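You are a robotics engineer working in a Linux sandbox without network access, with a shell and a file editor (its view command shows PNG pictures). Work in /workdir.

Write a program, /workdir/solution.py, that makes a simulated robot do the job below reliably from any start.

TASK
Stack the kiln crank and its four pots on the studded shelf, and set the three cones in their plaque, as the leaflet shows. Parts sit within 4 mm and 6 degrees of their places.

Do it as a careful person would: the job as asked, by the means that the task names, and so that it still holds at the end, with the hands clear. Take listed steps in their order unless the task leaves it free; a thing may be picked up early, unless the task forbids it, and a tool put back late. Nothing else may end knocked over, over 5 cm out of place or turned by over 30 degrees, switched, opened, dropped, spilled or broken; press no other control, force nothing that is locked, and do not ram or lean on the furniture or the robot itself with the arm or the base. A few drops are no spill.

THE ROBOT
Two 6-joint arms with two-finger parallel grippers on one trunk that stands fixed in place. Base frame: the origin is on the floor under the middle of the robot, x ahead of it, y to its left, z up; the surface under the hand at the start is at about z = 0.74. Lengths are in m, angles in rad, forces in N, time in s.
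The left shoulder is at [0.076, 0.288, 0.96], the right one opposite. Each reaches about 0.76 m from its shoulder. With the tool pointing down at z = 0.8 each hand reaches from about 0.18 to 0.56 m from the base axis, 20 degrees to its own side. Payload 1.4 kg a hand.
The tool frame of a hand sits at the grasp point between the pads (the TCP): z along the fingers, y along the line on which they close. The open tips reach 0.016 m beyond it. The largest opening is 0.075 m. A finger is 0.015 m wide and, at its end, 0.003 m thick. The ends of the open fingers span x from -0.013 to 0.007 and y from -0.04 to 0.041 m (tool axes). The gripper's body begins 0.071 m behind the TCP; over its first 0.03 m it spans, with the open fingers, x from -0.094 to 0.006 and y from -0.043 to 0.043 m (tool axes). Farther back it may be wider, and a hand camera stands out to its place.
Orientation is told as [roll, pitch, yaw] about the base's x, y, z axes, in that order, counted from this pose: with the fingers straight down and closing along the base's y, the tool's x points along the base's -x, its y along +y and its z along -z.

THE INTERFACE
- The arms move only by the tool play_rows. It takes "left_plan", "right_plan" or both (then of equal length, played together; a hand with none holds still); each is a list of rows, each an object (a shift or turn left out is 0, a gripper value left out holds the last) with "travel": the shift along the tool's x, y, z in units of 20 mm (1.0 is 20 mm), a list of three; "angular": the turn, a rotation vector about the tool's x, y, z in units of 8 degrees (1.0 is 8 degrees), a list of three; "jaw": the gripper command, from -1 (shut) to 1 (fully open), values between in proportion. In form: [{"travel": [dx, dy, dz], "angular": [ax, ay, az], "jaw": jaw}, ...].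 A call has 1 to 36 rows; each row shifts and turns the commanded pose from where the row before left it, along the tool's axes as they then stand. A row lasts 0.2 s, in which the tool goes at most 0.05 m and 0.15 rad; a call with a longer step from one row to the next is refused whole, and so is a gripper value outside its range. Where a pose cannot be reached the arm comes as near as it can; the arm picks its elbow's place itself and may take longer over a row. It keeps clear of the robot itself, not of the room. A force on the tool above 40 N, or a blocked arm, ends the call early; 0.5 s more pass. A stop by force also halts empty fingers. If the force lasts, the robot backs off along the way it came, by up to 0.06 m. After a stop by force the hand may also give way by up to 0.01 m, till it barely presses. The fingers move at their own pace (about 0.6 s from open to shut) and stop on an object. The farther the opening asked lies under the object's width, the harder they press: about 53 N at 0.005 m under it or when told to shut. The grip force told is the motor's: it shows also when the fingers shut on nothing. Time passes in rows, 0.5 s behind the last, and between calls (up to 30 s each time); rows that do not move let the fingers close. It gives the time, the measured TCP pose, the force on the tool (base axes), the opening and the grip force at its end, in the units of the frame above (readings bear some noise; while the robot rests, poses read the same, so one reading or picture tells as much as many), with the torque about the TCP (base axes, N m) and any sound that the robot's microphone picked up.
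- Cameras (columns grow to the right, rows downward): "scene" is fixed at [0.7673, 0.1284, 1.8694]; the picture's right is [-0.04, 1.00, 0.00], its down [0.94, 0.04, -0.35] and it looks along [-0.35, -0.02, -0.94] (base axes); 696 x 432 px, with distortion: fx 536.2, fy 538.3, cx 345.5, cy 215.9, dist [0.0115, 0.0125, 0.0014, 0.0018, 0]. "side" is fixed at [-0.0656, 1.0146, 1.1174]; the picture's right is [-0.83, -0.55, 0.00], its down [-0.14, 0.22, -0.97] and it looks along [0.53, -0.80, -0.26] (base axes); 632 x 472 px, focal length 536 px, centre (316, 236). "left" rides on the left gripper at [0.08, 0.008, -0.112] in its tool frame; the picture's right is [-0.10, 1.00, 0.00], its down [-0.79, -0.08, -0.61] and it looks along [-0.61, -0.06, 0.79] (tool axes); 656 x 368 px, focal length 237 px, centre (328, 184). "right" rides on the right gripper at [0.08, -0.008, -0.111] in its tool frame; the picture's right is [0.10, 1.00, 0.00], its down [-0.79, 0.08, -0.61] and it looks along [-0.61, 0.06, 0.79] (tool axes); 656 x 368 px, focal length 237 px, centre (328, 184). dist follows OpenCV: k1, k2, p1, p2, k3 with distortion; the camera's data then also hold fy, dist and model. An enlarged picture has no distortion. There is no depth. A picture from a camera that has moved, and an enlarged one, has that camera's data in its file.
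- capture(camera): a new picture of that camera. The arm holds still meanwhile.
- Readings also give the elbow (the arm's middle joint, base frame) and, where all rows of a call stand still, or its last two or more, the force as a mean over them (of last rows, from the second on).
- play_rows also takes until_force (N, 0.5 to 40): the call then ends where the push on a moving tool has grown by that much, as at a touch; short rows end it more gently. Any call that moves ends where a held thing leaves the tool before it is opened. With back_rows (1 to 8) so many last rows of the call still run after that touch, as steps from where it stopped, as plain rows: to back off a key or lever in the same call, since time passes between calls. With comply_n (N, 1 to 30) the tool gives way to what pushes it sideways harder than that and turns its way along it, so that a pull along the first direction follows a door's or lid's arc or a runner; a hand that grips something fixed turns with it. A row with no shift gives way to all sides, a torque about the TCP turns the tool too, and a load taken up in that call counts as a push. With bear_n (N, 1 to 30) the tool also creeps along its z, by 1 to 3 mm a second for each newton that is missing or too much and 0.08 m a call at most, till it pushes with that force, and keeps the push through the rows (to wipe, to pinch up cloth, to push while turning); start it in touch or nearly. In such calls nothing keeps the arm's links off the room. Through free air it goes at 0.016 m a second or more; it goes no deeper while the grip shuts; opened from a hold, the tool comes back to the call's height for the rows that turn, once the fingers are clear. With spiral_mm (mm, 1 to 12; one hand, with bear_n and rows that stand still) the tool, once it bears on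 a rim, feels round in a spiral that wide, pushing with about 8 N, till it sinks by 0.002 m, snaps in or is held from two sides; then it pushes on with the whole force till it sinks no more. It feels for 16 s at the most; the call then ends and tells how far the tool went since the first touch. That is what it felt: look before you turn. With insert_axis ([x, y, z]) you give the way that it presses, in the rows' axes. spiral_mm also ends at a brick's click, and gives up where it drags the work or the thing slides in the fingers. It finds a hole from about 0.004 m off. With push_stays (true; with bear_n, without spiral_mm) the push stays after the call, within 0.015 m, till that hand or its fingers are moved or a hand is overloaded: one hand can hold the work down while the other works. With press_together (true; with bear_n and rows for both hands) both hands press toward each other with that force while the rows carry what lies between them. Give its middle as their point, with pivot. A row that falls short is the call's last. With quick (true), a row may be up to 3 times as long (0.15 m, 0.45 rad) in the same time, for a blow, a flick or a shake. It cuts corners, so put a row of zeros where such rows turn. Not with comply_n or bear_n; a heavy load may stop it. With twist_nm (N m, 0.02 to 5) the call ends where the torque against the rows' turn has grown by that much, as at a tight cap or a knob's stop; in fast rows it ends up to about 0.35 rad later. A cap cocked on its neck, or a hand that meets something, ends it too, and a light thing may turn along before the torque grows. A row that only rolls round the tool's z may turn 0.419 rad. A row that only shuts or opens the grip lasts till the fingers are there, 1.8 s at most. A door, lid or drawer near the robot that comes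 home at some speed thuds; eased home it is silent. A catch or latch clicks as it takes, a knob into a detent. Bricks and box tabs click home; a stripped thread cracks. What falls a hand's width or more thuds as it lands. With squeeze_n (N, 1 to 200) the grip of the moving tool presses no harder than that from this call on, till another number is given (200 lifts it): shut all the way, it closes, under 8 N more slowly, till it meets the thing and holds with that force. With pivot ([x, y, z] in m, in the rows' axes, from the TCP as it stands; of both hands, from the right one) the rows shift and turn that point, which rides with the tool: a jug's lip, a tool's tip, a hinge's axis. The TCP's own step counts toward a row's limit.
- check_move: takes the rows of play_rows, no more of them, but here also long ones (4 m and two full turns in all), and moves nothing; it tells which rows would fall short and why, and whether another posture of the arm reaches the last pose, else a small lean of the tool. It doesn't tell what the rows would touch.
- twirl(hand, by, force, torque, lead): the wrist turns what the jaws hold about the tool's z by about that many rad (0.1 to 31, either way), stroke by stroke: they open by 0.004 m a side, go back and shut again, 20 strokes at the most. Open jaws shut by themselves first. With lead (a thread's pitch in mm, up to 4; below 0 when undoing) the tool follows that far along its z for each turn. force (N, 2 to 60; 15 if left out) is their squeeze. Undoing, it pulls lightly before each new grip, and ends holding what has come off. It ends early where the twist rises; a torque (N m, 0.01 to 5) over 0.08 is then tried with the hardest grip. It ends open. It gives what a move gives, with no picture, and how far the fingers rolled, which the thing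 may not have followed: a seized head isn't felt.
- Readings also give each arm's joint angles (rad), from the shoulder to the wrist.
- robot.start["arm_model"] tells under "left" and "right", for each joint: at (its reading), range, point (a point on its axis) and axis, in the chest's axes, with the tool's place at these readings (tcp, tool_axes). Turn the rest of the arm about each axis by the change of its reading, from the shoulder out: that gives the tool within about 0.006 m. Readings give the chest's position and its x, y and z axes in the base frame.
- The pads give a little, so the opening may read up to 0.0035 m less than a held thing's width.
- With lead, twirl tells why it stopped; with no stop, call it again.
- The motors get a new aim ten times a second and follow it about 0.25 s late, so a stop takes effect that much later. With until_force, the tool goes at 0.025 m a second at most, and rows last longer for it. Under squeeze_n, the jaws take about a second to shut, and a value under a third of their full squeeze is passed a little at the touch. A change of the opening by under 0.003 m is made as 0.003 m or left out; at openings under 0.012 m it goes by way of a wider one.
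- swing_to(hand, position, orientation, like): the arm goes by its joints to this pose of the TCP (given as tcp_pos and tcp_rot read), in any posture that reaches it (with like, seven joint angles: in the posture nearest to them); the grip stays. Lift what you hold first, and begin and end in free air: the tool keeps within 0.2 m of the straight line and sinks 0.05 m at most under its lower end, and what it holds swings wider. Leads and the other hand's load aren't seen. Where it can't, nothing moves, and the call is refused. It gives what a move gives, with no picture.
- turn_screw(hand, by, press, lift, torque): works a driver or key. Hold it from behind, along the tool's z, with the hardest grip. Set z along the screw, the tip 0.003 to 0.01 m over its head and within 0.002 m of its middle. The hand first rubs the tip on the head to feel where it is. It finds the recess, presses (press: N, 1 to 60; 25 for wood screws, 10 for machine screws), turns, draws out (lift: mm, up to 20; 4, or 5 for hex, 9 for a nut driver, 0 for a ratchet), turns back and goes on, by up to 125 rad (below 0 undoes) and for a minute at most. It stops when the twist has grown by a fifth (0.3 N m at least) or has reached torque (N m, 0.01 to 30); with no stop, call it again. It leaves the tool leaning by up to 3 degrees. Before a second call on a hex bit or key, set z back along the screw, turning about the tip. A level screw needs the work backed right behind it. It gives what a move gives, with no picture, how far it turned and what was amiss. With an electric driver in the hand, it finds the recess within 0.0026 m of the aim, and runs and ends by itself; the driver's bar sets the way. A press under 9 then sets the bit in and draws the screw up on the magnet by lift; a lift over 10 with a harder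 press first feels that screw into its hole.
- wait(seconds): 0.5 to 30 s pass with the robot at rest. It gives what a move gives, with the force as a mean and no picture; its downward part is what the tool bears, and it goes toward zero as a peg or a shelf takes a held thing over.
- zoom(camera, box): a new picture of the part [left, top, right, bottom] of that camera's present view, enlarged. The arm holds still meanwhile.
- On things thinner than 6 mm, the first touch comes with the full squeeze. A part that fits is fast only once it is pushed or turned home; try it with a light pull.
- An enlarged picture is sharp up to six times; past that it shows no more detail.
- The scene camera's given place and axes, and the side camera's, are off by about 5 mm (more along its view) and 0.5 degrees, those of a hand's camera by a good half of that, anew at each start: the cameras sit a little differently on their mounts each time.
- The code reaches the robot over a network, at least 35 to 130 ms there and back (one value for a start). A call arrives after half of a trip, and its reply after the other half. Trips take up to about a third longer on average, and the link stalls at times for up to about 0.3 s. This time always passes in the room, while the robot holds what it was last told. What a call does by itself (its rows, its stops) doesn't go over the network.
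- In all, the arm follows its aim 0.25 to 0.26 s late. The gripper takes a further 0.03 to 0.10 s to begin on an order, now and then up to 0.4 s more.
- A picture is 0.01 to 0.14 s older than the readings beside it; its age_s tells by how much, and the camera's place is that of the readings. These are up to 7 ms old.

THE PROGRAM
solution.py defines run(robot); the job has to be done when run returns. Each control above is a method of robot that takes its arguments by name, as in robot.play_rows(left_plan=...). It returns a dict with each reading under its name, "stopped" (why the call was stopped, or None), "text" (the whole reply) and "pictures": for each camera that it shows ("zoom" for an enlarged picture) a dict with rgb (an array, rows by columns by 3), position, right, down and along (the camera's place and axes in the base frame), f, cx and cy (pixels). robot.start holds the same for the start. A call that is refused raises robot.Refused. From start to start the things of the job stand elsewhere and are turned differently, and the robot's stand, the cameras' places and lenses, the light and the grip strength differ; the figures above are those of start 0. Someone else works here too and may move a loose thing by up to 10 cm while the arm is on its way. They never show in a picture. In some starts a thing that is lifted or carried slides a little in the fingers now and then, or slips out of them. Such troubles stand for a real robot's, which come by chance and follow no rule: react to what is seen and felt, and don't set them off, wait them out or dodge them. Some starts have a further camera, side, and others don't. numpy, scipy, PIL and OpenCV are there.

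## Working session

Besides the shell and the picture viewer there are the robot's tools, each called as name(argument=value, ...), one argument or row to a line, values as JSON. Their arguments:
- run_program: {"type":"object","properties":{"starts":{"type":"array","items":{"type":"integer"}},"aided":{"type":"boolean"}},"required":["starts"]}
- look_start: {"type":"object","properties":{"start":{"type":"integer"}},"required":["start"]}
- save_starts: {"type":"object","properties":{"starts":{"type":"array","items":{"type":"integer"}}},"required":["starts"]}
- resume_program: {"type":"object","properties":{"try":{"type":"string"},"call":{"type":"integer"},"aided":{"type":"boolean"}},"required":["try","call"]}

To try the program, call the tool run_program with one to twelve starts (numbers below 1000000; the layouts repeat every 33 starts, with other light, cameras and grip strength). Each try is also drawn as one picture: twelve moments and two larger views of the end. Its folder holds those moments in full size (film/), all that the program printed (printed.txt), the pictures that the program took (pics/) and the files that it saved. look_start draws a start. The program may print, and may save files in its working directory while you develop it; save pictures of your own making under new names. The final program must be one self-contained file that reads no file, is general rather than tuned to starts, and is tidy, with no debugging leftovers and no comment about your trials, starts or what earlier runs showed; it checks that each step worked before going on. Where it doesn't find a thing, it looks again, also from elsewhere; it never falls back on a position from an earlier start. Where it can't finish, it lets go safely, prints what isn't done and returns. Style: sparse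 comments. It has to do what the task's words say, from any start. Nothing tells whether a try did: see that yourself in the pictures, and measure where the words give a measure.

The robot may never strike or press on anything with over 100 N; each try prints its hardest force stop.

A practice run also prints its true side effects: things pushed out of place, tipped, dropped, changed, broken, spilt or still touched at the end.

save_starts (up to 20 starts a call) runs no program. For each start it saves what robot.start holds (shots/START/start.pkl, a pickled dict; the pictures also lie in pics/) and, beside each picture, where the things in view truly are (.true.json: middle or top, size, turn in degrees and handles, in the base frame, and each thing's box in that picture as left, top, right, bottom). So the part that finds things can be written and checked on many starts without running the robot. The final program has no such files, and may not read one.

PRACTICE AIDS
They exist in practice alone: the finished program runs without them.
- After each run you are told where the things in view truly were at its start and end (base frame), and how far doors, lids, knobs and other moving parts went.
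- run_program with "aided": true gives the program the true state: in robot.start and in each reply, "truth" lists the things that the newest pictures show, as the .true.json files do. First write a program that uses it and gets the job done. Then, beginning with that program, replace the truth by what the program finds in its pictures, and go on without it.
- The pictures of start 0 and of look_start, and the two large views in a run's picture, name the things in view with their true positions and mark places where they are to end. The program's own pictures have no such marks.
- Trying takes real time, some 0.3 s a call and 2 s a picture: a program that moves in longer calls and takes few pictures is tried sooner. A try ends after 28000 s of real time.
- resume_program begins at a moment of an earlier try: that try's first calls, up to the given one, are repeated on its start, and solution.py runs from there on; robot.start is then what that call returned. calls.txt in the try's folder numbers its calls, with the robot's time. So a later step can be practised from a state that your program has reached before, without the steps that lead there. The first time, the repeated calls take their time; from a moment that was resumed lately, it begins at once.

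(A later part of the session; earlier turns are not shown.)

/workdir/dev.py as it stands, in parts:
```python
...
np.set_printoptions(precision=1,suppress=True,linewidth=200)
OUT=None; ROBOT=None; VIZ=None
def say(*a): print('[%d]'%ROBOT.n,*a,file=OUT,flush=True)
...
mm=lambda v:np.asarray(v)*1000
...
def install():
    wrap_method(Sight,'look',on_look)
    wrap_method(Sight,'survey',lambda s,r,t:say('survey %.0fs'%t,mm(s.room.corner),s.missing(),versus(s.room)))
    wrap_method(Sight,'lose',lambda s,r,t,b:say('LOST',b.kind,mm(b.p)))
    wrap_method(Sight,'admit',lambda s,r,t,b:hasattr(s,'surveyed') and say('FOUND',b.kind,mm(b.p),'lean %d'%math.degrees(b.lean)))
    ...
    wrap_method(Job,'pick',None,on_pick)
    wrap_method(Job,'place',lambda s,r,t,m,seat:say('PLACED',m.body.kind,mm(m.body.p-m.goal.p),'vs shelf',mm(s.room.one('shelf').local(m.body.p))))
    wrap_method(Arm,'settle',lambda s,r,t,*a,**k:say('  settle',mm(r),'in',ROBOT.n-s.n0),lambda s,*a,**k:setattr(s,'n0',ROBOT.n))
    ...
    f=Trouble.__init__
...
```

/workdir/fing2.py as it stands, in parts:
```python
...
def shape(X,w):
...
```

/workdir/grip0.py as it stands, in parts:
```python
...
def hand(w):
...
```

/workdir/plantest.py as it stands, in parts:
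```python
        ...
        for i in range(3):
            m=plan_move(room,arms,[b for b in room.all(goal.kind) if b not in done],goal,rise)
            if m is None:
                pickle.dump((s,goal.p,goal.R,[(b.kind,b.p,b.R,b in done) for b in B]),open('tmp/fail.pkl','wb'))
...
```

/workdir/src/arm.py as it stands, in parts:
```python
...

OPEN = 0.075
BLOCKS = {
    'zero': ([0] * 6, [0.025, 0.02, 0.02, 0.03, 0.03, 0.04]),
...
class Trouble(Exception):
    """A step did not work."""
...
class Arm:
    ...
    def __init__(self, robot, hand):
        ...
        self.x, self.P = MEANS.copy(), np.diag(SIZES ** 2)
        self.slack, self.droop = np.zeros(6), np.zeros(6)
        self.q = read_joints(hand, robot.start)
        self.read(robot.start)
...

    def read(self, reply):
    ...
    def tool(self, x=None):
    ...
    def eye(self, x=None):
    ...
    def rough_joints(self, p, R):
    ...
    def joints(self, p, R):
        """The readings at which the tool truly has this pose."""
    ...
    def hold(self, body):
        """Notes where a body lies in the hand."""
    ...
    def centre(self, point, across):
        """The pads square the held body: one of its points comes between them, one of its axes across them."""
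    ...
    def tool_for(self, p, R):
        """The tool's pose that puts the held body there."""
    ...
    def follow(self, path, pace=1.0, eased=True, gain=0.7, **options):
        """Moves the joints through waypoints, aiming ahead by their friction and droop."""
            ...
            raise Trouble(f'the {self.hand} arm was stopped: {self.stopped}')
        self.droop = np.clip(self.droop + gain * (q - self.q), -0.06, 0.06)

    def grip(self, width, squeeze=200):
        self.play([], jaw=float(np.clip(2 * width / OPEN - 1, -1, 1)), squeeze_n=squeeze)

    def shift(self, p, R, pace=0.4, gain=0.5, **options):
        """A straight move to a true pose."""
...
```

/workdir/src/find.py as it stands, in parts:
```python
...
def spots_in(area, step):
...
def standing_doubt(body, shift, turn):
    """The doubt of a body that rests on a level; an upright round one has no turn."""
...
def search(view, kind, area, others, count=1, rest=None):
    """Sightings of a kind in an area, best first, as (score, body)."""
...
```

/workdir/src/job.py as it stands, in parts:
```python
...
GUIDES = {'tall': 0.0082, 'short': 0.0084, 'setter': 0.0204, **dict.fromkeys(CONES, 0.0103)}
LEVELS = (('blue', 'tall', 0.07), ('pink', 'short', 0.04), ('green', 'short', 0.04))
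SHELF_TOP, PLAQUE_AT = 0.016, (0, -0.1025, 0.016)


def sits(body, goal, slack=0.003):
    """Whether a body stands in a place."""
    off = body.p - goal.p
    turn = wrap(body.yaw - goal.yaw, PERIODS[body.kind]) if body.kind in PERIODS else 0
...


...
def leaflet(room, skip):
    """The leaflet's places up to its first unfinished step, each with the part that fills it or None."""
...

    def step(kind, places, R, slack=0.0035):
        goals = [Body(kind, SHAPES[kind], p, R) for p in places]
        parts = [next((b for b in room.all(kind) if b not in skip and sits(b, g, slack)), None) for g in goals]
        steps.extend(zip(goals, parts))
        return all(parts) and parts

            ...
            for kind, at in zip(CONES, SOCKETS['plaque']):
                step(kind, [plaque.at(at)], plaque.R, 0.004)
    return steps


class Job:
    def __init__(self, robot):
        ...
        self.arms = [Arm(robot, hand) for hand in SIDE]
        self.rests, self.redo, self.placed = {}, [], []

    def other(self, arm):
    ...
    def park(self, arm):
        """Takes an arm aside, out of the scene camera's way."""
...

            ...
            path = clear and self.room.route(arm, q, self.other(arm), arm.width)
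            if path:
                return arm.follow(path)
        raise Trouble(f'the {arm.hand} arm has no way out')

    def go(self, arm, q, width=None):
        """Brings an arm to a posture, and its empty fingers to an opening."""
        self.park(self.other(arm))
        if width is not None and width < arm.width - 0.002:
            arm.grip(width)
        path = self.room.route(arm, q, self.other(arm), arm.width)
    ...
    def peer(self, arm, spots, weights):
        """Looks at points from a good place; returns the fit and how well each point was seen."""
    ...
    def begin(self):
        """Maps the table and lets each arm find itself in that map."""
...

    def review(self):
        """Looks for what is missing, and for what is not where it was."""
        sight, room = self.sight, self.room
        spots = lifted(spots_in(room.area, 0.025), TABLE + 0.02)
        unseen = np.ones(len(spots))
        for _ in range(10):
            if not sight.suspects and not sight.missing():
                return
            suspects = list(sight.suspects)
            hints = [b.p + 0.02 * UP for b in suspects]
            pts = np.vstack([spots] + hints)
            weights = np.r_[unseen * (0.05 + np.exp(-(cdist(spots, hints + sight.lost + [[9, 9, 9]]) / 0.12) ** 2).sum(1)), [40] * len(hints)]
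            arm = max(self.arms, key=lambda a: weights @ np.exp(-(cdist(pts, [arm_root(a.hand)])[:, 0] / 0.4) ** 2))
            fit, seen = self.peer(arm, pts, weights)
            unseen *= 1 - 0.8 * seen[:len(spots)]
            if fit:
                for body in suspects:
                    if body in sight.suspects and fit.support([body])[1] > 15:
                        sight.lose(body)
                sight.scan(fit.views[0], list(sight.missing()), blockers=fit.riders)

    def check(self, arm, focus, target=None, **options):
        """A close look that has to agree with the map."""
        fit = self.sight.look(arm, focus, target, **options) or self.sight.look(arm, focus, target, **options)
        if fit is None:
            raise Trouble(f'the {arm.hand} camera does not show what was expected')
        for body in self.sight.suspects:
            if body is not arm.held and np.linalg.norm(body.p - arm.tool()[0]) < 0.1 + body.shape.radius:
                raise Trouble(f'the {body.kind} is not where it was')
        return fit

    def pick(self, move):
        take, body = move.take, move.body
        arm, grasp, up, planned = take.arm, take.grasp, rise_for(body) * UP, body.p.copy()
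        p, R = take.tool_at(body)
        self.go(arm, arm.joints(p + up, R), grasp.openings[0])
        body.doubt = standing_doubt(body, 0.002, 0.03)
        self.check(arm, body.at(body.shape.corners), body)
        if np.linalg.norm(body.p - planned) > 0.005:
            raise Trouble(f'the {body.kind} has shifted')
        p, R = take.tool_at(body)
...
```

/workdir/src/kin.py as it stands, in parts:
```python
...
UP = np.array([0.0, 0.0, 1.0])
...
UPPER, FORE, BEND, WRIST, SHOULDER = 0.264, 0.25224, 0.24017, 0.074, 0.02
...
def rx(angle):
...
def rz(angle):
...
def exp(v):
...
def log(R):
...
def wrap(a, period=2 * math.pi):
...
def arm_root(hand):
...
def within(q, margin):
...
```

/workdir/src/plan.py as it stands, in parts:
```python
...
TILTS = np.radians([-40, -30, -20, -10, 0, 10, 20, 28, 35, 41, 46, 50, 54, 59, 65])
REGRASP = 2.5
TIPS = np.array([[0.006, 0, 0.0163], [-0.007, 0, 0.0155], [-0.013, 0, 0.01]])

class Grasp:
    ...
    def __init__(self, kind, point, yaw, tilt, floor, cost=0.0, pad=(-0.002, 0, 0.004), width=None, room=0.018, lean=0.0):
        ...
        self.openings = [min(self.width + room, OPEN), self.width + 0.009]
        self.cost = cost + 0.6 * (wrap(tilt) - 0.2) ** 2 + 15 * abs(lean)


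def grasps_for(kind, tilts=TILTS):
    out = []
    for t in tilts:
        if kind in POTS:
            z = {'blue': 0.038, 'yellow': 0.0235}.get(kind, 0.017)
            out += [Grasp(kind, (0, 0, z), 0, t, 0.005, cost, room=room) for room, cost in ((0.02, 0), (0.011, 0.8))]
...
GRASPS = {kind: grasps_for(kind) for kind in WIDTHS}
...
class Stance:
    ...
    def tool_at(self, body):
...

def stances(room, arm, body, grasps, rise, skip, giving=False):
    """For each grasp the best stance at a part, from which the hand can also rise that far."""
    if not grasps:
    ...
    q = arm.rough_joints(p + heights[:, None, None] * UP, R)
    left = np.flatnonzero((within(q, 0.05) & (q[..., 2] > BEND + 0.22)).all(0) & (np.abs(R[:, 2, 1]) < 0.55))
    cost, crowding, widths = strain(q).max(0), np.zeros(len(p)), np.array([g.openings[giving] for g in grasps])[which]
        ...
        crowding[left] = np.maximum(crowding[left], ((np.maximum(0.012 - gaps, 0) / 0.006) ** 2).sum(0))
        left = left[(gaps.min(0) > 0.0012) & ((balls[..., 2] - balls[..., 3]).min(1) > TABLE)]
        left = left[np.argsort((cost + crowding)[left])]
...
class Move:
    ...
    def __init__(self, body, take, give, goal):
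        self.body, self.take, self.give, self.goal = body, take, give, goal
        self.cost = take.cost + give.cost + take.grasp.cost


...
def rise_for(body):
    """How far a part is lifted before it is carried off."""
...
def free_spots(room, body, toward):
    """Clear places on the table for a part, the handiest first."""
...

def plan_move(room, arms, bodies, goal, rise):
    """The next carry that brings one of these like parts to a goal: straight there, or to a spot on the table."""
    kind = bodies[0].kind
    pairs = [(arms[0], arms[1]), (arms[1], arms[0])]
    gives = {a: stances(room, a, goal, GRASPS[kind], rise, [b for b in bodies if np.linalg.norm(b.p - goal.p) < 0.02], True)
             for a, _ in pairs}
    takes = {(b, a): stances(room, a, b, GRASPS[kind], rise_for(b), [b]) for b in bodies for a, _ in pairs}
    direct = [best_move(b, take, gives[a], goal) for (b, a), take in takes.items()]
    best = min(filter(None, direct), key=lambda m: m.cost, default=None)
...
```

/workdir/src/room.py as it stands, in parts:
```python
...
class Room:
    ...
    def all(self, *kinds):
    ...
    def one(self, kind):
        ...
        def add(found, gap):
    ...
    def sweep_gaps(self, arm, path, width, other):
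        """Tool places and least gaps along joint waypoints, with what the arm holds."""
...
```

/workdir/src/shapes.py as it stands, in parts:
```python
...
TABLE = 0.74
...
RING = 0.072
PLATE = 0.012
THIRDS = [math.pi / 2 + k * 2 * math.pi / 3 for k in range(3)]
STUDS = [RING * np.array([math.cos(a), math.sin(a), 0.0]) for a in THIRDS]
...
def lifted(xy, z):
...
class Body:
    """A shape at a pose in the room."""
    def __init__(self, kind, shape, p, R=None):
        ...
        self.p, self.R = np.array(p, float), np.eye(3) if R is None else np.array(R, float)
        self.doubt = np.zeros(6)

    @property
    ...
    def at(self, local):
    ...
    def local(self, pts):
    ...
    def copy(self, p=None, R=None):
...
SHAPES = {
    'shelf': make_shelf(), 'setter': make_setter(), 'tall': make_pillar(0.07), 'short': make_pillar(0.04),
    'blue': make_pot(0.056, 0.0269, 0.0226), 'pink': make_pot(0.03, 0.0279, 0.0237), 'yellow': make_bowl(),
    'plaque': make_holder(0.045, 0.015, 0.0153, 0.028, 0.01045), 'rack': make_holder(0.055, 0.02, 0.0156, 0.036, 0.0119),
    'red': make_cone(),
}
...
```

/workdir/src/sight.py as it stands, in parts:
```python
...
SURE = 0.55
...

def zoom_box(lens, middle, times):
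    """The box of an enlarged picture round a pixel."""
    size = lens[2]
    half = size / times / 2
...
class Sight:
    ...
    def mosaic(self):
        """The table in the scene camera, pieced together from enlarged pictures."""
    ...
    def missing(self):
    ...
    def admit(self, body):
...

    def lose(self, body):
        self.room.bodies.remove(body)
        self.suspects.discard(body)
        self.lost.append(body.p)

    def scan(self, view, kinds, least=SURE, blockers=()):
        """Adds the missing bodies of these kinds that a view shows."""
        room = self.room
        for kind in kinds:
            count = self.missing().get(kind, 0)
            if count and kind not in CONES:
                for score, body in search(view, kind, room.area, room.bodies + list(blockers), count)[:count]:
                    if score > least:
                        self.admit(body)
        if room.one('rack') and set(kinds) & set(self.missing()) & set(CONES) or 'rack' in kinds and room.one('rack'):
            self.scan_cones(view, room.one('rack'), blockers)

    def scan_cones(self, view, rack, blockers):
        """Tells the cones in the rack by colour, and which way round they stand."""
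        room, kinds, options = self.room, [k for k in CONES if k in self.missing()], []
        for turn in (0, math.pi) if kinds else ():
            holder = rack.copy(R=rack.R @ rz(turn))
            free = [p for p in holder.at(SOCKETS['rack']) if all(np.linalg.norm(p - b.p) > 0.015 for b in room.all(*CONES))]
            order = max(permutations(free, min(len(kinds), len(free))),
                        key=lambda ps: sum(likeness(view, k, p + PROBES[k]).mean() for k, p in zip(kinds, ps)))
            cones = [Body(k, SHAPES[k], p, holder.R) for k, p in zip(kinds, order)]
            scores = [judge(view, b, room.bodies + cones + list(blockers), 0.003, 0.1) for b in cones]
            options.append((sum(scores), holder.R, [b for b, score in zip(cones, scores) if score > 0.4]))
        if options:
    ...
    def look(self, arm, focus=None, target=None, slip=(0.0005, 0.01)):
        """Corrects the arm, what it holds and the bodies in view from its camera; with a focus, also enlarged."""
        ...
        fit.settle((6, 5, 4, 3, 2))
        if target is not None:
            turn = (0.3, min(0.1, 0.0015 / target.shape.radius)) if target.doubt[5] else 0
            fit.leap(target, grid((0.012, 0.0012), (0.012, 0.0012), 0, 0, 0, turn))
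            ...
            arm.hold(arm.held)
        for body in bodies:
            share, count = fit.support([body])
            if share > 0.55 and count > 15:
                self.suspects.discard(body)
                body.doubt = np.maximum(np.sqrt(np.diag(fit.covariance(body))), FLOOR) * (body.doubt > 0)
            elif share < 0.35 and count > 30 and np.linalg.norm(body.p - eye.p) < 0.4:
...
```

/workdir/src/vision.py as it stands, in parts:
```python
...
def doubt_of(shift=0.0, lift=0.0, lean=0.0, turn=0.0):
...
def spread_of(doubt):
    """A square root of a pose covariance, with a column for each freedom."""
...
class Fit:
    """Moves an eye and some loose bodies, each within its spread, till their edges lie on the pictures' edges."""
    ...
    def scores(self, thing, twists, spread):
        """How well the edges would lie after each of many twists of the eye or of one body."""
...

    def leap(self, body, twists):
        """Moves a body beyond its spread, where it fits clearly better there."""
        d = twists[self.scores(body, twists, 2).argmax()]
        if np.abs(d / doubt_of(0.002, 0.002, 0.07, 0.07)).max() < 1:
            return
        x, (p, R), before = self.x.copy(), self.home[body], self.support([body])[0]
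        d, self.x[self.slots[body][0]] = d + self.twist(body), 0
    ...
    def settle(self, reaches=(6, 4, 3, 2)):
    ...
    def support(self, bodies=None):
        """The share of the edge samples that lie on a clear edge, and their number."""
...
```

```bash
cd /workdir && mkdir -p bak && cp -r src bak/src_a && python - <<'E'
def sub(path,a,b):
    s=open(path).read(); assert s.count(a)==1,(path,a,s.count(a)); open(path,'w').write(s.replace(a,b))
sub('src/vision.py','''    def leap(self, body, twists):
        """Moves a body beyond its spread, where it fits clearly better there."""
        d = twists[self.scores(body, twists, 2).argmax()]
        if np.abs(d / doubt_of(0.002, 0.002, 0.07, 0.07)).max() < 1:
            return
''','''    def leap(self, body, twists):
        """Moves a body beyond its spread by the best of some twists, if it fits clearly better there."""
        d = twists[self.scores(body, twists, 2).argmax()]
        if np.abs(d / doubt_of(0.002, 0.002, 0.07, 0.07)).max() < 1:
            return
''')
sub('src/shapes.py','''        self.doubt = np.zeros(6)
''','''        self.doubt, self.slack = np.zeros(6), 0.0035
''')
sub('src/arm.py','''        self.slack, self.droop = np.zeros(6), np.zeros(6)
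''','''        self.slack = self.droop = self.bare_droop = np.zeros(6)
''')
sub('src/arm.py','''        self.droop = np.clip(self.droop + gain * (q - self.q), -0.06, 0.06)
''','''        self.droop = np.clip(self.droop + gain * (q - self.q), -0.06, 0.06)
        if self.held is None:
            self.bare_droop = self.droop
        elif self.width < EMPTY:
            raise Trouble(f'the {self.held.kind} has slipped out')
''')
sub('src/arm.py','OPEN = 0.075\n','OPEN, EMPTY = 0.075, 0.003\n')
sub('src/plan.py','''        self.cost = cost + 0.6 * (wrap(tilt) - 0.2) ** 2 + 15 * abs(lean)
''','''        self.cost = cost + 0.6 * (wrap(tilt) - 0.2) ** 2 + 15 * abs(lean)

    def as_held(self, load):
        """This grasp as the part truly lies in the hand."""
        grasp = copy.copy(self)
        grasp.poses = [(-load[0] @ load[1], load[1].T)] * 2
        return grasp
''')
sub('src/plan.py','''def stances(room, arm, body, grasps, rise, skip, giving=False):
''','''def stances(room, arm, body, grasps, rise, skip, giving=False, spare=1.0):
''')
sub('src/plan.py','''(within(q, 0.05) & (q[..., 2] > BEND + 0.22))''','''(within(q, 0.02 + 0.03 * spare) & (q[..., 2] > BEND + 0.14 + 0.08 * spare))''')
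sub('src/plan.py','''(gaps.min(0) > 0.0012)''','''(gaps.min(0) > 0.0012 * spare)''')
sub('src/plan.py','''REGRASP = 2.5
''','''REGRASP, RISE = 2.5, 0.032
''')
sub('src/plan.py','''def plan_move(room, arms, bodies, goal, rise):''','''def plan_move(room, arms, bodies, goal, shunned):''')
sub('src/plan.py','''    pairs = [(arms[0], arms[1]), (arms[1], arms[0])]
    gives = {a: stances(room, a, goal, GRASPS[kind], rise, [b for b in bodies if np.linalg.norm(b.p - goal.p) < 0.02], True)
             for a, _ in pairs}
    takes = {(b, a): stances(room, a, b, GRASPS[kind], rise_for(b), [b]) for b in bodies for a, _ in pairs}
''','''    there = [b for b in bodies if np.linalg.norm(b.p - goal.p) < 0.03]
    gives = {a: stances(room, a, goal, GRASPS[kind], RISE, there, True) for a in arms}
    takes = {(b, a): stances(room, a, b, GRASPS[kind], rise_for(b), [b]) for b in there or bodies for a in arms}
    for (b, a), take in takes.items():
        for grasp, stance in take.items():
            stance.cost += sum(0.7 * (b is c) + 0.5 * (a is s.arm) + 1.5 * (grasp is s.grasp) for c, s in shunned)
''')
sub('src/sight.py','''        if target is not None:
            turn''','''        for body in bodies:
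            if body is not arm.held and (body.kind == 'rack' or body is target) and body.kind in FLIPS and body.lean < 0.1:
                fit.leap(body, np.r_[body.R @ FLIPS[body.kind], math.pi * UP][None])
        if target is not None:
            turn''')
sub('src/sight.py','''

def zoom_box''','''FLIPS = {'rack': (0, 0, 0), 'plaque': (0, 0, 0), **dict.fromkeys(CONES, (0, -0.004, 0))}


def zoom_box''')
sub('src/sight.py','''    def lose(self, body):
        self.room.bodies.remove(body)
        self.suspects.discard(body)
        self.lost.append(body.p)
''','''    def lose(self, body):
        self.room.bodies.remove(body)
        self.suspects.discard(body)
        self.lost.append(body.p)

    def overview(self):
        """The scene camera's view, lined up with the map; marks the bodies that it doesn't show."""
        view, bodies = self.mosaic(), self.room.bodies
        fit = Fit([view], bodies, {b: spread_of(b.doubt) for b in bodies}, spread_of(doubt_of(0.002, 0.004, 0.003, 0.002)))
        fit.settle()
        for body in bodies:
            share, count = fit.support([body])
            if share < 0.25 and count > 20:
                self.suspects.add(body)
        return fit

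    def scan_fallen(self, view, blockers):
        """Adds the missing bodies that a view shows in any way that they can rest, on the table or on the stack."""
        room = self.room
        levels = [(TABLE, room.area)] + [(b.p[2] + top, b.p[:2, None] + [-r, r]) for kind, top, r in
                                         (('shelf', SHELF_TOP, 0.15), ('setter', PLATE, 0.06)) for b in room.all(kind)]
        for kind in set(self.missing()) - {'shelf', 'rack'}:
            found = [f for z, area in levels for height, R in RESTS[kind]
                     for f in search(view, kind, area, room.bodies + list(blockers), 1, Body(kind, SHAPES[kind], (z + height) * UP, R))]
            score, body = max(found, key=lambda f: f[0], default=(0, None))
            if score > SURE:
                self.admit(body)
''')
sub('src/sight.py','''

def zoom_box''','''UPRIGHT, FLAT, OVER = (0.0, np.eye(3)), rx(math.pi / 2), rx(math.pi)
RESTS = {
    'setter': [UPRIGHT],
    'plaque': [UPRIGHT, (0.015, FLAT), (0.015, FLAT.T), (0.0153, OVER)],
    **{k: [UPRIGHT, (SHAPES[k].radius, FLAT)] for k in PILLARS},
    **{k: [UPRIGHT, (SHAPES[k].radius, FLAT), (SHAPES[k].height, OVER)] for k in POTS},
    **dict.fromkeys(CONES, [UPRIGHT, (0.0043, rx(-math.pi / 2 - 0.04))]),
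}


def zoom_box''')
sub('src/shapes.py','''PLATE = 0.012
''','''PLATE, SHELF_TOP = 0.012, 0.016
''')
s=open('src/job.py').read()
a=s.index('    def review(self):')
head=s[:a]
head=head.replace("SHELF_TOP, PLAQUE_AT = 0.016, (0, -0.1025, 0.016)","PLAQUE_AT = (0, -0.1025, SHELF_TOP)")
head=head.replace('''def sits(body, goal, slack=0.003):
    """Whether a body stands in a place."""
''','''def sits(body, goal, slack):
    """Whether a body stands in a place."""
''')
head=head.replace('''    def step(kind, places, R, slack=0.0035):
        goals = [Body(kind, SHAPES[kind], p, R) for p in places]
        parts = [next((b for b in room.all(kind) if b not in skip and sits(b, g, slack)), None) for g in goals]
''','''    def slack(body):
        over = [b for b in room.bodies if b not in skip and b.p[2] > body.p[2] + 0.003]
        return 0.01 if any(math.dist(b.p[:2], body.p[:2]) < 0.035 for b in over) else body.slack

    def step(kind, places, R):
        goals = [Body(kind, SHAPES[kind], p, R) for p in places]
        parts = [next((b for b in room.all(kind) if b not in skip and sits(b, g, slack(b))), None) for g in goals]
''').replace("plaque.R, 0.004)","plaque.R)")
head=head.replace('''        self.rests, self.redo, self.placed = {}, [], []
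''','''        self.robot, self.busy, self.move = robot, self.arms[0], None
        self.rests, self.shunned, self.placed = {}, [], []
''')
head=head.replace('''        self.park(self.other(arm))
        if width is not None and width < arm''','''        self.park(self.other(arm))
        self.busy = arm
        if width is not None and width < arm''')
head=head.replace('''            if path:
                arm.follow(path)
                return self.sight.look(arm), seen''','''            if path:
                self.busy = arm
                arm.follow(path)
                return self.sight.look(arm), seen''')
tail='''    def review(self):
        """Looks for what is missing, and for what is not where it was."""
        sight, room = self.sight, self.room
        spots = lifted(spots_in(room.area, 0.025), TABLE + 0.02)
        unseen = np.ones(len(spots))
        for attempt in range(12):
            if not sight.suspects and not sight.missing():
                sight.lost = []
                return
            suspects = list(sight.suspects)
            if attempt == 0:
                fit = sight.look(self.busy)
            elif attempt == 1:
                for arm in (self.busy, self.other(self.busy)):
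                    self.park(arm)
                fit = sight.overview()
            else:
                hints = [b.p + 0.02 * UP for b in suspects]
                pts = np.vstack([spots] + hints)
                near = np.exp(-(cdist(spots, hints + sight.lost + [[9, 9, 9]]) / 0.12) ** 2).sum(1)
                weights = np.r_[unseen * (0.05 + near), [40] * len(hints)]
                arm = max((a for a in self.arms if a.held is None),
                          key=lambda a: weights @ np.exp(-(cdist(pts, [arm_root(a.hand)])[:, 0] / 0.4) ** 2))
                fit, seen = self.peer(arm, pts, weights)
                unseen *= 1 - 0.8 * seen[:len(spots)]
            if fit:
                for body in suspects:
                    share, count = fit.support([body])
                    if body in sight.suspects and count > 15 and share < 0.4:
                        sight.lose(body)
                sight.scan(fit.views[0], list(sight.missing()), blockers=fit.riders)
                sight.scan_fallen(fit.views[0], fit.riders)

    def check(self, arm, focus, target=None, **options):
        """A close look that has to agree with the map."""
        fit = self.sight.look(arm, focus, target, **options) or self.sight.look(arm, focus, target, **options)
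        if fit is None:
            raise Trouble(f'the {arm.hand} camera does not show what was expected')
        for body in self.sight.suspects:
            if np.linalg.norm(body.p - arm.tool()[0]) < 0.1 + body.shape.radius:
                raise Trouble(f'the {body.kind} is not where it was')
        return fit

    def pick(self, move):
        take, body, planned = move.take, move.body, move.body.copy()
        arm, grasp, up = take.arm, take.grasp, rise_for(body) * UP
        p, R = take.tool_at(body)
        self.go(arm, arm.joints(p + up, R), grasp.openings[0])

        def sight_on():
            body.doubt = standing_doubt(body, 0.002, 0.03)
            self.check(arm, body.at(body.shape.corners), body)
            if np.linalg.norm(body.p - planned.p) > 0.005 or np.linalg.norm(log(body.R @ planned.R.T)) > 0.2:
                raise Trouble(f'the {body.kind} has shifted')
            return take.tool_at(body)

        p, R = sight_on()
        arm.shift(p + 0.7 * up, R)
        arm.settle(p + 0.7 * up, R, 0.002, 0.005)
        arm.shift(p + 0.005 * UP, R)
        p, R = sight_on()
        arm.settle(p, R, 0.0012, 0.0012)
        arm.grip(0, grasp.squeeze)
        if abs(arm.width - grasp.width + 0.001) > 0.004:
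            found = arm.width
            arm.grip(grasp.openings[0])
            raise Trouble(f'the fingers closed to {found:.3f} m on the {body.kind}')
        arm.hold(body)
        arm.centre(rz(take.spin) @ grasp.point, rz(take.spin) @ grasp.poses[1][1][:, 1])
        arm.shift(arm.tool()[0] + up, R, gain=1)
        self.check(arm, body.at(body.shape.corners), slip=(0.0007, 0.03))

    def place(self, give, seat):
        arm, body, load = give.arm, give.arm.held, give.arm.load
        guide = GUIDES.get(body.kind, 0.0) * (seat().p[2] > TABLE + 0.001)

        def over(height):
            goal = seat()
            return arm.tool_for(goal.p + height * UP, goal.R @ rz(give.spin))

        def sight_on(**options):
            self.check(arm, np.vstack([b.at(body.shape.corners) for b in (body, seat())]), **options)
            if np.linalg.norm(arm.load[0] - load[0]) > 0.005 or np.linalg.norm(log(arm.load[1] @ load[1].T)) > 0.1:
                raise Trouble(f'the {body.kind} has slid in the fingers')

        self.go(arm, arm.joints(*over(RISE)))
        sight_on(slip=(0.001, 0.03))
        for attempt in range(4):
            arm.shift(*over(guide + 0.009))
            sight_on()
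            arm.settle(*over(guide + 0.003), 0.001, 0.0015, arm.load[0])
            loaded = arm.droop
            arm.shift(*over(0.0), pace=0.15, gain=0)
            arm.droop = arm.bare_droop
            arm.shift(*over(-0.002), pace=0.15, gain=0)
            off = body.p - seat().p
            if off[2] < 0.002 and (guide or math.hypot(*off[:2]) < 0.0015 + 0.0004 * attempt):
                break
            arm.droop = loaded
        else:
            raise Trouble(f'the {body.kind} does not go home')
        goal = seat()
        arm.grip(give.grasp.openings[1])
        arm.held = None
        body.p[2], body.R = goal.p[2], rz(body.yaw)
        body.doubt = standing_doubt(body, 0.0015, 0.02)
        self.placed.append(body)
        body.slack = 0.005 if guide else min(0.002 + 0.0004 * self.placed.count(body), 0.0035)
        p, R = arm.tool()
        arm.shift(p + RISE * UP, R)
        self.check(arm, body.at(body.shape.corners), body)

    def steps(self):
        return leaflet(self.room, [a.held for a in self.arms])

    def deliver(self, arm, index):
        """Sets the held part in its place in the leaflet, or else on the table to be taken anew."""
        body, move, goal = arm.held, self.move, self.steps()[index][0]
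        grasp = move.take.grasp.as_held(arm.load)

        def seat():
            now = self.steps()
            if len(now) <= index:
                raise Trouble('the stack has come apart')
            return now[index][0]

        def options():
            if move.goal.p[2] > TABLE + 0.001 and goal.kind == body.kind and move.setbacks < 3:
                yield seat
            for spot in free_spots(self.room, body, lambda spots: 3 * np.linalg.norm(spots - near, axis=1)):
                yield lambda: spot

        near = move.goal.p if move.goal.p[2] < TABLE + 0.001 else move.origin
        for option in options():
            for give in stances(self.room, arm, option(), [grasp], RISE, [body], True, 0.0).values():
                return self.place(give, option)
        raise Trouble(f'there is no place for the {body.kind}')

    def advance(self):
        """Takes or sets one part toward the leaflet's next open place; returns False when there is none."""
        if self.room.one('shelf') is None:
            raise Trouble('the shelf was not found')
        steps = self.steps()
        index = next((k for k, (_, part) in enumerate(steps) if part is None), None)
        if index is None:
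            return False
        for arm in self.arms:
            if arm.held is not None:
                self.deliver(arm, index)
                return True
        goal, seated = steps[index][0], [part for _, part in steps if part is not None]
        for part in seated:
            part.slack = max(part.slack, 0.0035)
        bodies = [b for b in self.room.all(goal.kind) if b not in seated]
        if not bodies:
            raise Trouble(f'no {goal.kind} was found')
        self.move = plan_move(self.room, self.arms, bodies, goal, self.shunned)
        if self.move is None:
            raise Trouble(f'no arm can bring the {goal.kind} to its place')
        self.pick(self.move)
        return True

    def recover(self):
        """After a setback: finds out what the hands hold, and lifts the busy one clear."""
        reply = self.robot.wait(seconds=1.5)
        for arm in self.arms:
            arm.read(reply)
            if arm.held is not None and arm.width < EMPTY:
                self.sight.lose(arm.held)
                arm.held, arm.droop = None, arm.bare_droop
        if self.move is not None:
            self.move.setbacks += 1
            self.shunned = self.shunned[-3:] + [(self.move.body, self.move.take)]
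        arm = self.busy
        p, R = arm.tool()
        for height in (0.08, 0.06, 0.04, 0.025) if p[2] < TABLE + 0.26 else ():
            path = arm.rough_joints(p + np.linspace(0, height, 7)[:, None] * UP, R)
            if within(path, 0.02).all():
                gaps = self.room.sweep_gaps(arm, path, arm.width, self.other(arm))[1]
                if gaps.min() > min(gaps[0] - 0.002, 0.002):
                    return arm.shift(p + height * UP, R)


def run(robot):
    job = Job(robot)
    job.begin()
    setbacks = 0
    for _ in range(90):
        try:
            job.review()
            if not job.advance():
                break
        except Trouble as trouble:
            print('Setback:', trouble)
            setbacks += 1
            if setbacks > 8:
                break
            job.recover()
    for arm in job.arms:
        job.park(arm)
'''
open('src/job.py','w').write(head+tail)
sub('src/plan.py','''        self.cost = take.cost + give.cost + take.grasp.cost
''','''        self.cost, self.origin, self.setbacks = take.cost + give.cost + take.grasp.cost, body.p.copy(), 0
''')
sub('dev.py',"""lambda s,r,t,m,seat:say('PLACED',m.body.kind,mm(m.body.p-m.goal.p),'vs shelf',mm(s.room.one('shelf').local(m.body.p))))""","""lambda s,r,t,g,seat:say('PLACED',s.move.body.kind,mm(s.move.body.p-s.move.goal.p),'vs shelf',mm(s.room.one('shelf').local(s.move.body.p)),'yaw %.1f'%math.degrees(wrap(s.move.body.yaw-s.room.one('shelf').yaw,PERIODS.get(s.move.body.kind,1e-9))),'t=%.0f'%(time.time()-T0)))
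    def leap(s,b,tw,f=Fit.leap):
        p,R=b.p.copy(),b.R.copy(); h=s.home[b]; f(s,b,tw)
        if s.home[b][0] is not h[0]: say('  LEAP',b.kind,mm(b.p-p),np.degrees(log(b.R@R.T)))
    Fit.leap=leap""")
sub('dev.py',"OUT=None; ROBOT=None; VIZ=None","OUT=None; ROBOT=None; VIZ=None; T0=time.time()")
sub('plantest.py',"goal,rise)\n            if m is None","goal,[])\n            if m is None")
E
time python dev.py 011 2>&1 | grep -v "shift miss" | cut -c1-170 | head -60
```

```text
[10] survey 11s [ 282. -386.] {} vs truth 16/16 shift [4.  3.9] turn 0.1 rms 0.5 max 0.8
[11] mount True [-4.6  3.8  1.9 -3.6 -4.2  1.4]
[14]   look l [  2.6   4.3  -2.   19.3 -34.4 -19.9] 0.94/1885   2s
[16]   look l [ 0.6 -1.9  1.1 -2.  -0.   0.8] 0.94/1473   1s
[18]   look l [ 1.1  0.9 -1.3 -4.7 -2.7  0.1] 0.94/1100   0s
[19] mount True [-0.7 -2.7 -2.4 -4.9 -2.8  2.2]
[23]   look r [ -0.2   7.2   2.6  -4.3  24.8 -66.3] 0.90/1143   1s
[25]   look r [-2.6  1.3  1.7 -1.9 -2.9  3.3] 0.92/1219   1s
[27]   look r [-0.4  0.5 -0.5  0.7  0.1 -2. ] 0.89/878   1s
[27] begun 20s {} vs truth 16/16 shift [4.  3.9] turn 0.1 rms 0.4 max 0.7
[27] PICK blue right [ 569.6 -198.3  740. ] -> [563.2 140.6 756. ] tilt 54 pt [ 0.  0. 38.] cost 0.0+0.0
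[30]   look r [ 1.3  1.2 -0.9  0.3 -0.9  3.8] 0.75/1676  blue [-0.4  0.4  0.   0.   0.   0. ] 0.66/775  1s
[31]   settle [ 1.7 -0.1  0.6] in 0
[34]   look r [ 0.6 -0.2  0.8  0.3 -0.5 -1.1] 0.82/1086  blue [-0.2  0.2  0.   0.   0.   0. ] 0.76/490  1s
[35]   settle [ 0.2 -0.2  0.3] in 1
[36]   grip 52.2 26.5
[39]   look r [ 0.5 -0.4 -0.5 -1.5 -0.   0.1] 0.81/1273  blue [-0.  -0.1  1.  -0.1  2.8 -0.3] 0.75/368  1s
[42]   look r [ 1.3 -1.9 -1.2 -2.   1.  -0.4] 0.89/1869  blue [-0.   0.2  0.4  8.2 -5.8  0.2] 0.83/283  1s
[45]   look r [ 0.5  0.2 -0.1 -0.3 -0.9  0.3] 0.83/1758  blue [-0.2  0.1  0.   1.3 -0.1  0.2] 0.78/338  1s
[46]   settle [ 0.5 -0.6 -0. ] in 1
[48]   release at [563.6 141.6 756.9] force [-1.8 -1.6  0.9]
[52]   look r [-0.1  0.   0.3 -0.5 -1.1 -0.8] 0.79/2147  blue [-0.2  0.3  0.   0.   0.   0. ] 0.60/774  1s
[52] PLACED blue [0.2 1.1 0. ] vs shelf [-0.5  0.2 16. ] yaw -0.0 t=26
[52] PICK tall left [379.8 -74.8 740. ] -> [635.1 138.  756. ] tilt 41 pt [ 0.  0. 56.] cost 0.1+0.0
[59]   look l [ 0.3  0.1 -0.1  0.2 -0.3  0.8] 0.90/2351  tall [-0.3  0.4  0.   0.   0.   0. ] 0.88/487  1s
[60]   settle [ 0.8 -0.7  2.5] in 0
[63]   look l [ 0.3  0.3 -0.5  0.9  0.3  0.7] 0.86/2307  tall [-0.1  0.1  0.   0.   0.   0. ] 0.88/430  1s
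[64]   settle [ 0.1 -0.  -0.6] in 1
[65]   grip 23.8 26.3
[68]   look l [-0.1 -0.2 -0.2 -0.1  0.1  0. ] 0.88/2361  tall [  1.1  -0.8   0.   -9.8 -14.7   0.1] 0.83/385  1s
[71]   look l [-0.2 -0.8 -0.6  0.2  0.   0.7] 0.91/1536  tall [ 0.1  0.  -0.1  1.8  3.1 -0. ] 0.89/331  1s
[74]   look l [ 0.1 -0.7 -0.  -0.3  0.9  0.3] 0.66/1536  tall [-0.3  0.2  0.   1.7  3.3  0.1] 0.87/302  1s
[77]   settle [-0.7  0.3 -0.2] in 3
[79]   release at [635.6 137.6 755.6] force [-0.9  0.1  0.7]
[83]   look l [ 0.6  0.7 -0.1 -0.7  0.1  0.4] 0.90/1466  tall [-1.3  0.   0.   0.   0.   0. ] 0.86/419  1s
[83] PLACED tall [ 0.4 -0.8  0. ] vs shelf [ 0.4 73.1 16. ] yaw 0.0 t=34
[83] PICK tall left [ 362.  -133.1  740. ] -> [529.2 204.6 756. ] tilt 28 pt [ 0.  0. 56.] cost 0.0+0.0
[87]   look l [ 0.9  0.3 -0.6  0.4 -0.1  1.3] 0.93/1570  tall [ 0.3 -0.5  0.   0.   0.   0. ] 0.88/480  1s
[89]   settle [-0.4 -0.8  1.2] in 1
[92]   look l [-0.1 -0.5  0.  -0.2 -0.6 -0.7] 0.93/1490  tall [0.2 0.  0.  0.  0.  0. ] 0.90/491  1s
[94]   settle [ 0.2  0.8 -0.6] in 2
[95]   grip 24.1 26.3
[98]   look l [ 0.   0.  -0.2  0.3  0.6 -0.4] 0.91/1301  tall [  0.2  -1.1   0.6 -11.6   1.7  -0. ] 0.80/358  1s
[101]   look l [-1.1 -0.3  0.5  0.2  1.  -0.7] 0.90/2039  tall [ 0.2  0.  -0.2  0.2 -0.2  0.2] 0.82/319  1s
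[104]   look l [-0.2  0.7 -0.5 -0.5  0.1  1.2] 0.90/1998  tall [0.1 0.1 0.  0.2 0.4 0.2] 0.82/331  1s
[105]   settle [-0.2  0.4 -0.3] in 1
[107]   release at [530.  204.8 756.2] force [0.  0.2 4.2]
[111]   look l [ 0.2 -0.1  0.4 -0.4 -0.9 -0.4] 0.90/2139  tall [ 0.4 -0.3  0.   0.   0.   0. ] 0.89/483  1s
[111] PLACED tall [ 1.1 -0.4  0. ] vs shelf [-62.4 -35.6  16. ] yaw -0.0 t=41
[111] PICK tall right [ 630.3 -195.2  740. ] -> [524.3  79.6 756. ] tilt 41 pt [ 0.  0. 56.] cost 0.0+0.0
[118]   look r [-0.1 -0.8 -0.6 -0.5 -0.6 -1.8] 0.91/1194  tall [0.  0.3 0.  0.  0.  0. ] 0.88/477  1s
[119]   settle [ 0.  -0.6 -0.2] in 0
[122]   look r [ 0.3  0.5  0.8  0.4 -0.9  0.1] 0.91/1198  tall [-0.3 -0.2  0.   0.   0.   0. ] 0.91/474  1s
[124]   settle [-0.  -0.1 -0.3] in 2
[125]   grip 24.1 31.7
[128]   look r [-0.3 -0.2 -0.7 -0.4  0.3  0.6] 0.93/1094  tall [  1.8   0.3  -0.2   1.8 -17.7  -0.1] 0.90/372  1s
[131]   look r [ 0.3 -1.6 -0.5 -0.4  1.1 -1.5] 0.93/2305  tall [ 0.2  0.3 -0.1 -5.5  7.1  0.2] 0.89/311  1s
[134]   look r [-0.3 -0.5 -0.  -0.4  0.6 -0.4] 0.91/2245  tall [-0.1  0.2  0.1 -1.3  0.4  0.3] 0.90/341  1s
[136]   settle [0.2 0.6 1.3] in 2
[138]   release at [523.9  79.1 755.4] force [-0.8 -1.8  0.1]
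real	2m2.549s
user	2m39.413s
sys	0m10.570s
```

run_program(
  starts=[0,1,2],
  aided=true,
)

```text
start 0: the program ran to its end; ended at 1045 s after 650 calls; force stops 0; side effects: none; picture: runs/012_start0/film.png
truly, at the start (base frame, m): studded kiln shelf middle [0.537, 0.138, 0.752], turned -92.0 degrees; blue sake cup middle [0.566, -0.202, 0.768], turned -83.0 degrees; tall crank pillar middle [0.627, -0.199, 0.785], turned 36.0 degrees; tall crank pillar middle [0.376, -0.079, 0.785], turned 167.0 degrees; tall crank pillar middle [0.359, -0.138, 0.785], turned -26.0 degrees; three-armed setter middle [0.394, 0.339, 0.746], turned -93.0 degrees; pink ramekin middle [0.534, -0.054, 0.755], turned -32.0 degrees; short crank pillar middle [0.306, 0.093, 0.77], turned 108.0 degrees; short crank pillar middle [0.636, -0.016, 0.77], turned 157.0 degrees; short crank pillar middle [0.468, -0.28, 0.77], turned -80.0 degrees; three-armed setter middle [0.564, 0.336, 0.746], turned -90.0 degrees; green ramekin middle [0.358, -0.235, 0.755], turned -145.0 degrees; short crank pillar middle [0.476, -0.144, 0.77], turned -18.0 degrees; short crank pillar middle [0.386, 0.114, 0.77], turned -47.0 degrees; short crank pillar middle [0.605, -0.118, 0.77], turned -39.0 degrees; three-armed setter middle [0.518, 0.539, 0.746], turned 27.0 degrees
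truly, at the end (base frame, m): studded kiln shelf middle [0.537, 0.138, 0.752], turned -92.0 degrees; blue sake cup middle [0.56, 0.138, 0.784], turned -56.0 degrees; tall crank pillar middle [0.52, 0.076, 0.801], turned 63.0 degrees; tall crank pillar middle [0.632, 0.134, 0.801], turned -166.0 degrees; tall crank pillar middle [0.526, 0.201, 0.801], turned 17.0 degrees; three-armed setter middle [0.578, 0.137, 0.936], turned -93.0 degrees; pink ramekin middle [0.559, 0.138, 0.853], turned -19.0 degrees; short crank pillar middle [0.52, 0.076, 0.868], turned 135.0 degrees; short crank pillar middle [0.632, 0.135, 0.92], turned 154.0 degrees; short crank pillar middle [0.521, 0.076, 0.92], turned -38.0 degrees; three-armed setter middle [0.578, 0.136, 0.884], turned -93.0 degrees; green ramekin middle [0.559, 0.138, 0.905], turned -113.0 degrees; short crank pillar middle [0.631, 0.134, 0.868], turned 9.0 degrees; short crank pillar middle [0.527, 0.201, 0.868], turned -31.0 degrees; short crank pillar middle [0.527, 0.201, 0.92], turned -28.0 degrees; three-armed setter middle [0.578, 0.136, 0.832], turned -93.0 degrees
Setback: the red has slid in the fingers
Setback: the plaque is not where it was
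Setback: the red has slid in the fingers
Setback: no arm can bring the plaque to its place
Setback: no arm can bring the plaque to its place
Setback: no arm can bring the plaque to its place
Setback: no arm can bring the plaque to its place
Setback: no arm can bring the plaque to its place
Setback: no arm can bring the plaque to its place

start 1: the program ran to its end; ended at 143 s after 48 calls; force stops 0; side effects: none; picture: runs/012_start1/film.png
truly, at the start (base frame, m): studded kiln shelf middle [0.487, 0.089, 0.752], turned -93.0 degrees; blue sake cup middle [0.521, -0.374, 0.768], turned 110.0 degrees; tall crank pillar middle [0.497, -0.159, 0.785], turned 83.0 degrees; tall crank pillar middle [0.474, -0.288, 0.785], turned -91.0 degrees; tall crank pillar middle [0.478, -0.228, 0.785], turned -150.0 degrees; three-armed setter middle [0.338, 0.304, 0.746], turned -85.0 degrees; pink ramekin middle [0.543, -0.26, 0.755], turned -175.0 degrees; short crank pillar middle [0.344, -0.226, 0.77], turned 113.0 degrees; short crank pillar middle [0.399, -0.263, 0.77], turned 82.0 degrees; short crank pillar middle [0.586, -0.111, 0.77], turned 30.0 degrees; three-armed setter middle [0.516, 0.31, 0.746], turned 97.0 degrees; green ramekin middle [0.319, -0.339, 0.755], turned 156.0 degrees; short crank pillar middle [0.486, -0.091, 0.77], turned 111.0 degrees; short crank pillar middle [0.565, -0.178, 0.77], turned 172.0 degrees; short crank pillar middle [0.335, 0.014, 0.77], turned 156.0 degrees; three-armed setter middle [0.329, 0.485, 0.746], turned -86.0 degrees
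truly, at the end (base frame, m): studded kiln shelf middle [0.487, 0.089, 0.752], turned -93.0 degrees; blue sake cup middle [0.521, -0.374, 0.768], turned 110.0 degrees; tall crank pillar middle [0.497, -0.159, 0.785], turned 83.0 degrees; tall crank pillar middle [0.474, -0.288, 0.785], turned -91.0 degrees; tall crank pillar middle [0.478, -0.228, 0.785], turned -150.0 degrees; three-armed setter middle [0.338, 0.304, 0.746], turned -85.0 degrees; pink ramekin middle [0.543, -0.26, 0.755], turned -175.0 degrees; short crank pillar middle [0.344, -0.226, 0.77], turned 113.0 degrees; short crank pillar middle [0.399, -0.263, 0.77], turned 82.0 degrees; short crank pillar middle [0.586, -0.111, 0.77], turned 30.0 degrees; three-armed setter middle [0.516, 0.31, 0.746], turned 97.0 degrees; green ramekin middle [0.319, -0.339, 0.755], turned 156.0 degrees; short crank pillar middle [0.486, -0.091, 0.77], turned 111.0 degrees; short crank pillar middle [0.565, -0.178, 0.77], turned 172.0 degrees; short crank pillar middle [0.335, 0.014, 0.77], turned 156.0 degrees; three-armed setter middle [0.329, 0.485, 0.746], turned -86.0 degrees
Setback: no arm can bring the blue to its place
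Setback: no arm can bring the blue to its place
Setback: no arm can bring the blue to its place
Setback: no arm can bring the blue to its place
Setback: no arm can bring the blue to its place
Setback: no arm can bring the blue to its place
Setback: no arm can bring the blue to its place
Setback: no arm can bring the blue to its place
Setback: no arm can bring the blue to its place

start 2: the program ran to its end; ended at 185 s after 93 calls; force stops 0; side effects: none; picture: runs/012_start2/film.png
truly, at the start (base frame, m): studded kiln shelf middle [0.583, 0.051, 0.752], turned -86.0 degrees; blue sake cup middle [0.667, -0.402, 0.768], turned -82.0 degrees; tall crank pillar middle [0.581, -0.098, 0.785], turned -5.0 degrees; tall crank pillar middle [0.644, -0.131, 0.785], turned -166.0 degrees; tall crank pillar middle [0.538, -0.227, 0.785], turned -93.0 degrees; three-armed setter middle [0.44, 0.272, 0.746], turned -103.0 degrees; pink ramekin middle [0.546, -0.422, 0.755], turned 100.0 degrees; short crank pillar middle [0.657, -0.214, 0.77], turned 107.0 degrees; short crank pillar middle [0.416, -0.095, 0.77], turned 164.0 degrees; short crank pillar middle [0.694, -0.148, 0.77], turned 75.0 degrees; three-armed setter middle [0.634, 0.284, 0.746], turned -90.0 degrees; green ramekin middle [0.465, -0.323, 0.755], turned 67.0 degrees; short crank pillar middle [0.427, 0.014, 0.77], turned 36.0 degrees; short crank pillar middle [0.397, -0.361, 0.77], turned -27.0 degrees; short crank pillar middle [0.669, -0.306, 0.77], turned 144.0 degrees; three-armed setter middle [0.516, 0.484, 0.746], turned -109.0 degrees
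truly, at the end (base frame, m): studded kiln shelf middle [0.583, 0.051, 0.752], turned -86.0 degrees; blue sake cup middle [0.616, -0.444, 0.768], turned -77.0 degrees; tall crank pillar middle [0.581, -0.098, 0.785], turned -5.0 degrees; tall crank pillar middle [0.644, -0.131, 0.785], turned -166.0 degrees; tall crank pillar middle [0.538, -0.227, 0.785], turned -93.0 degrees; three-armed setter middle [0.44, 0.272, 0.746], turned -103.0 degrees; pink ramekin middle [0.546, -0.422, 0.755], turned 100.0 degrees; short crank pillar middle [0.657, -0.214, 0.77], turned 107.0 degrees; short crank pillar middle [0.416, -0.095, 0.77], turned 164.0 degrees; short crank pillar middle [0.694, -0.148, 0.77], turned 75.0 degrees; three-armed setter middle [0.634, 0.284, 0.746], turned -90.0 degrees; green ramekin middle [0.465, -0.323, 0.755], turned 67.0 degrees; short crank pillar middle [0.427, 0.014, 0.77], turned 36.0 degrees; short crank pillar middle [0.397, -0.361, 0.77], turned -27.0 degrees; short crank pillar middle [0.669, -0.306, 0.77], turned 144.0 degrees; three-armed setter middle [0.516, 0.484, 0.746], turned -109.0 degrees
Setback: the right camera does not show what was expected
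Setback: the right camera does not show what was expected
Setback: the right camera does not show what was expected
Setback: the right camera does not show what was expected
Setback: the right camera does not show what was expected
Setback: the right camera does not show what was expected
Setback: the right camera does not show what was expected
Setback: the right camera does not show what was expected
Setback: the right camera does not show what was expected
```

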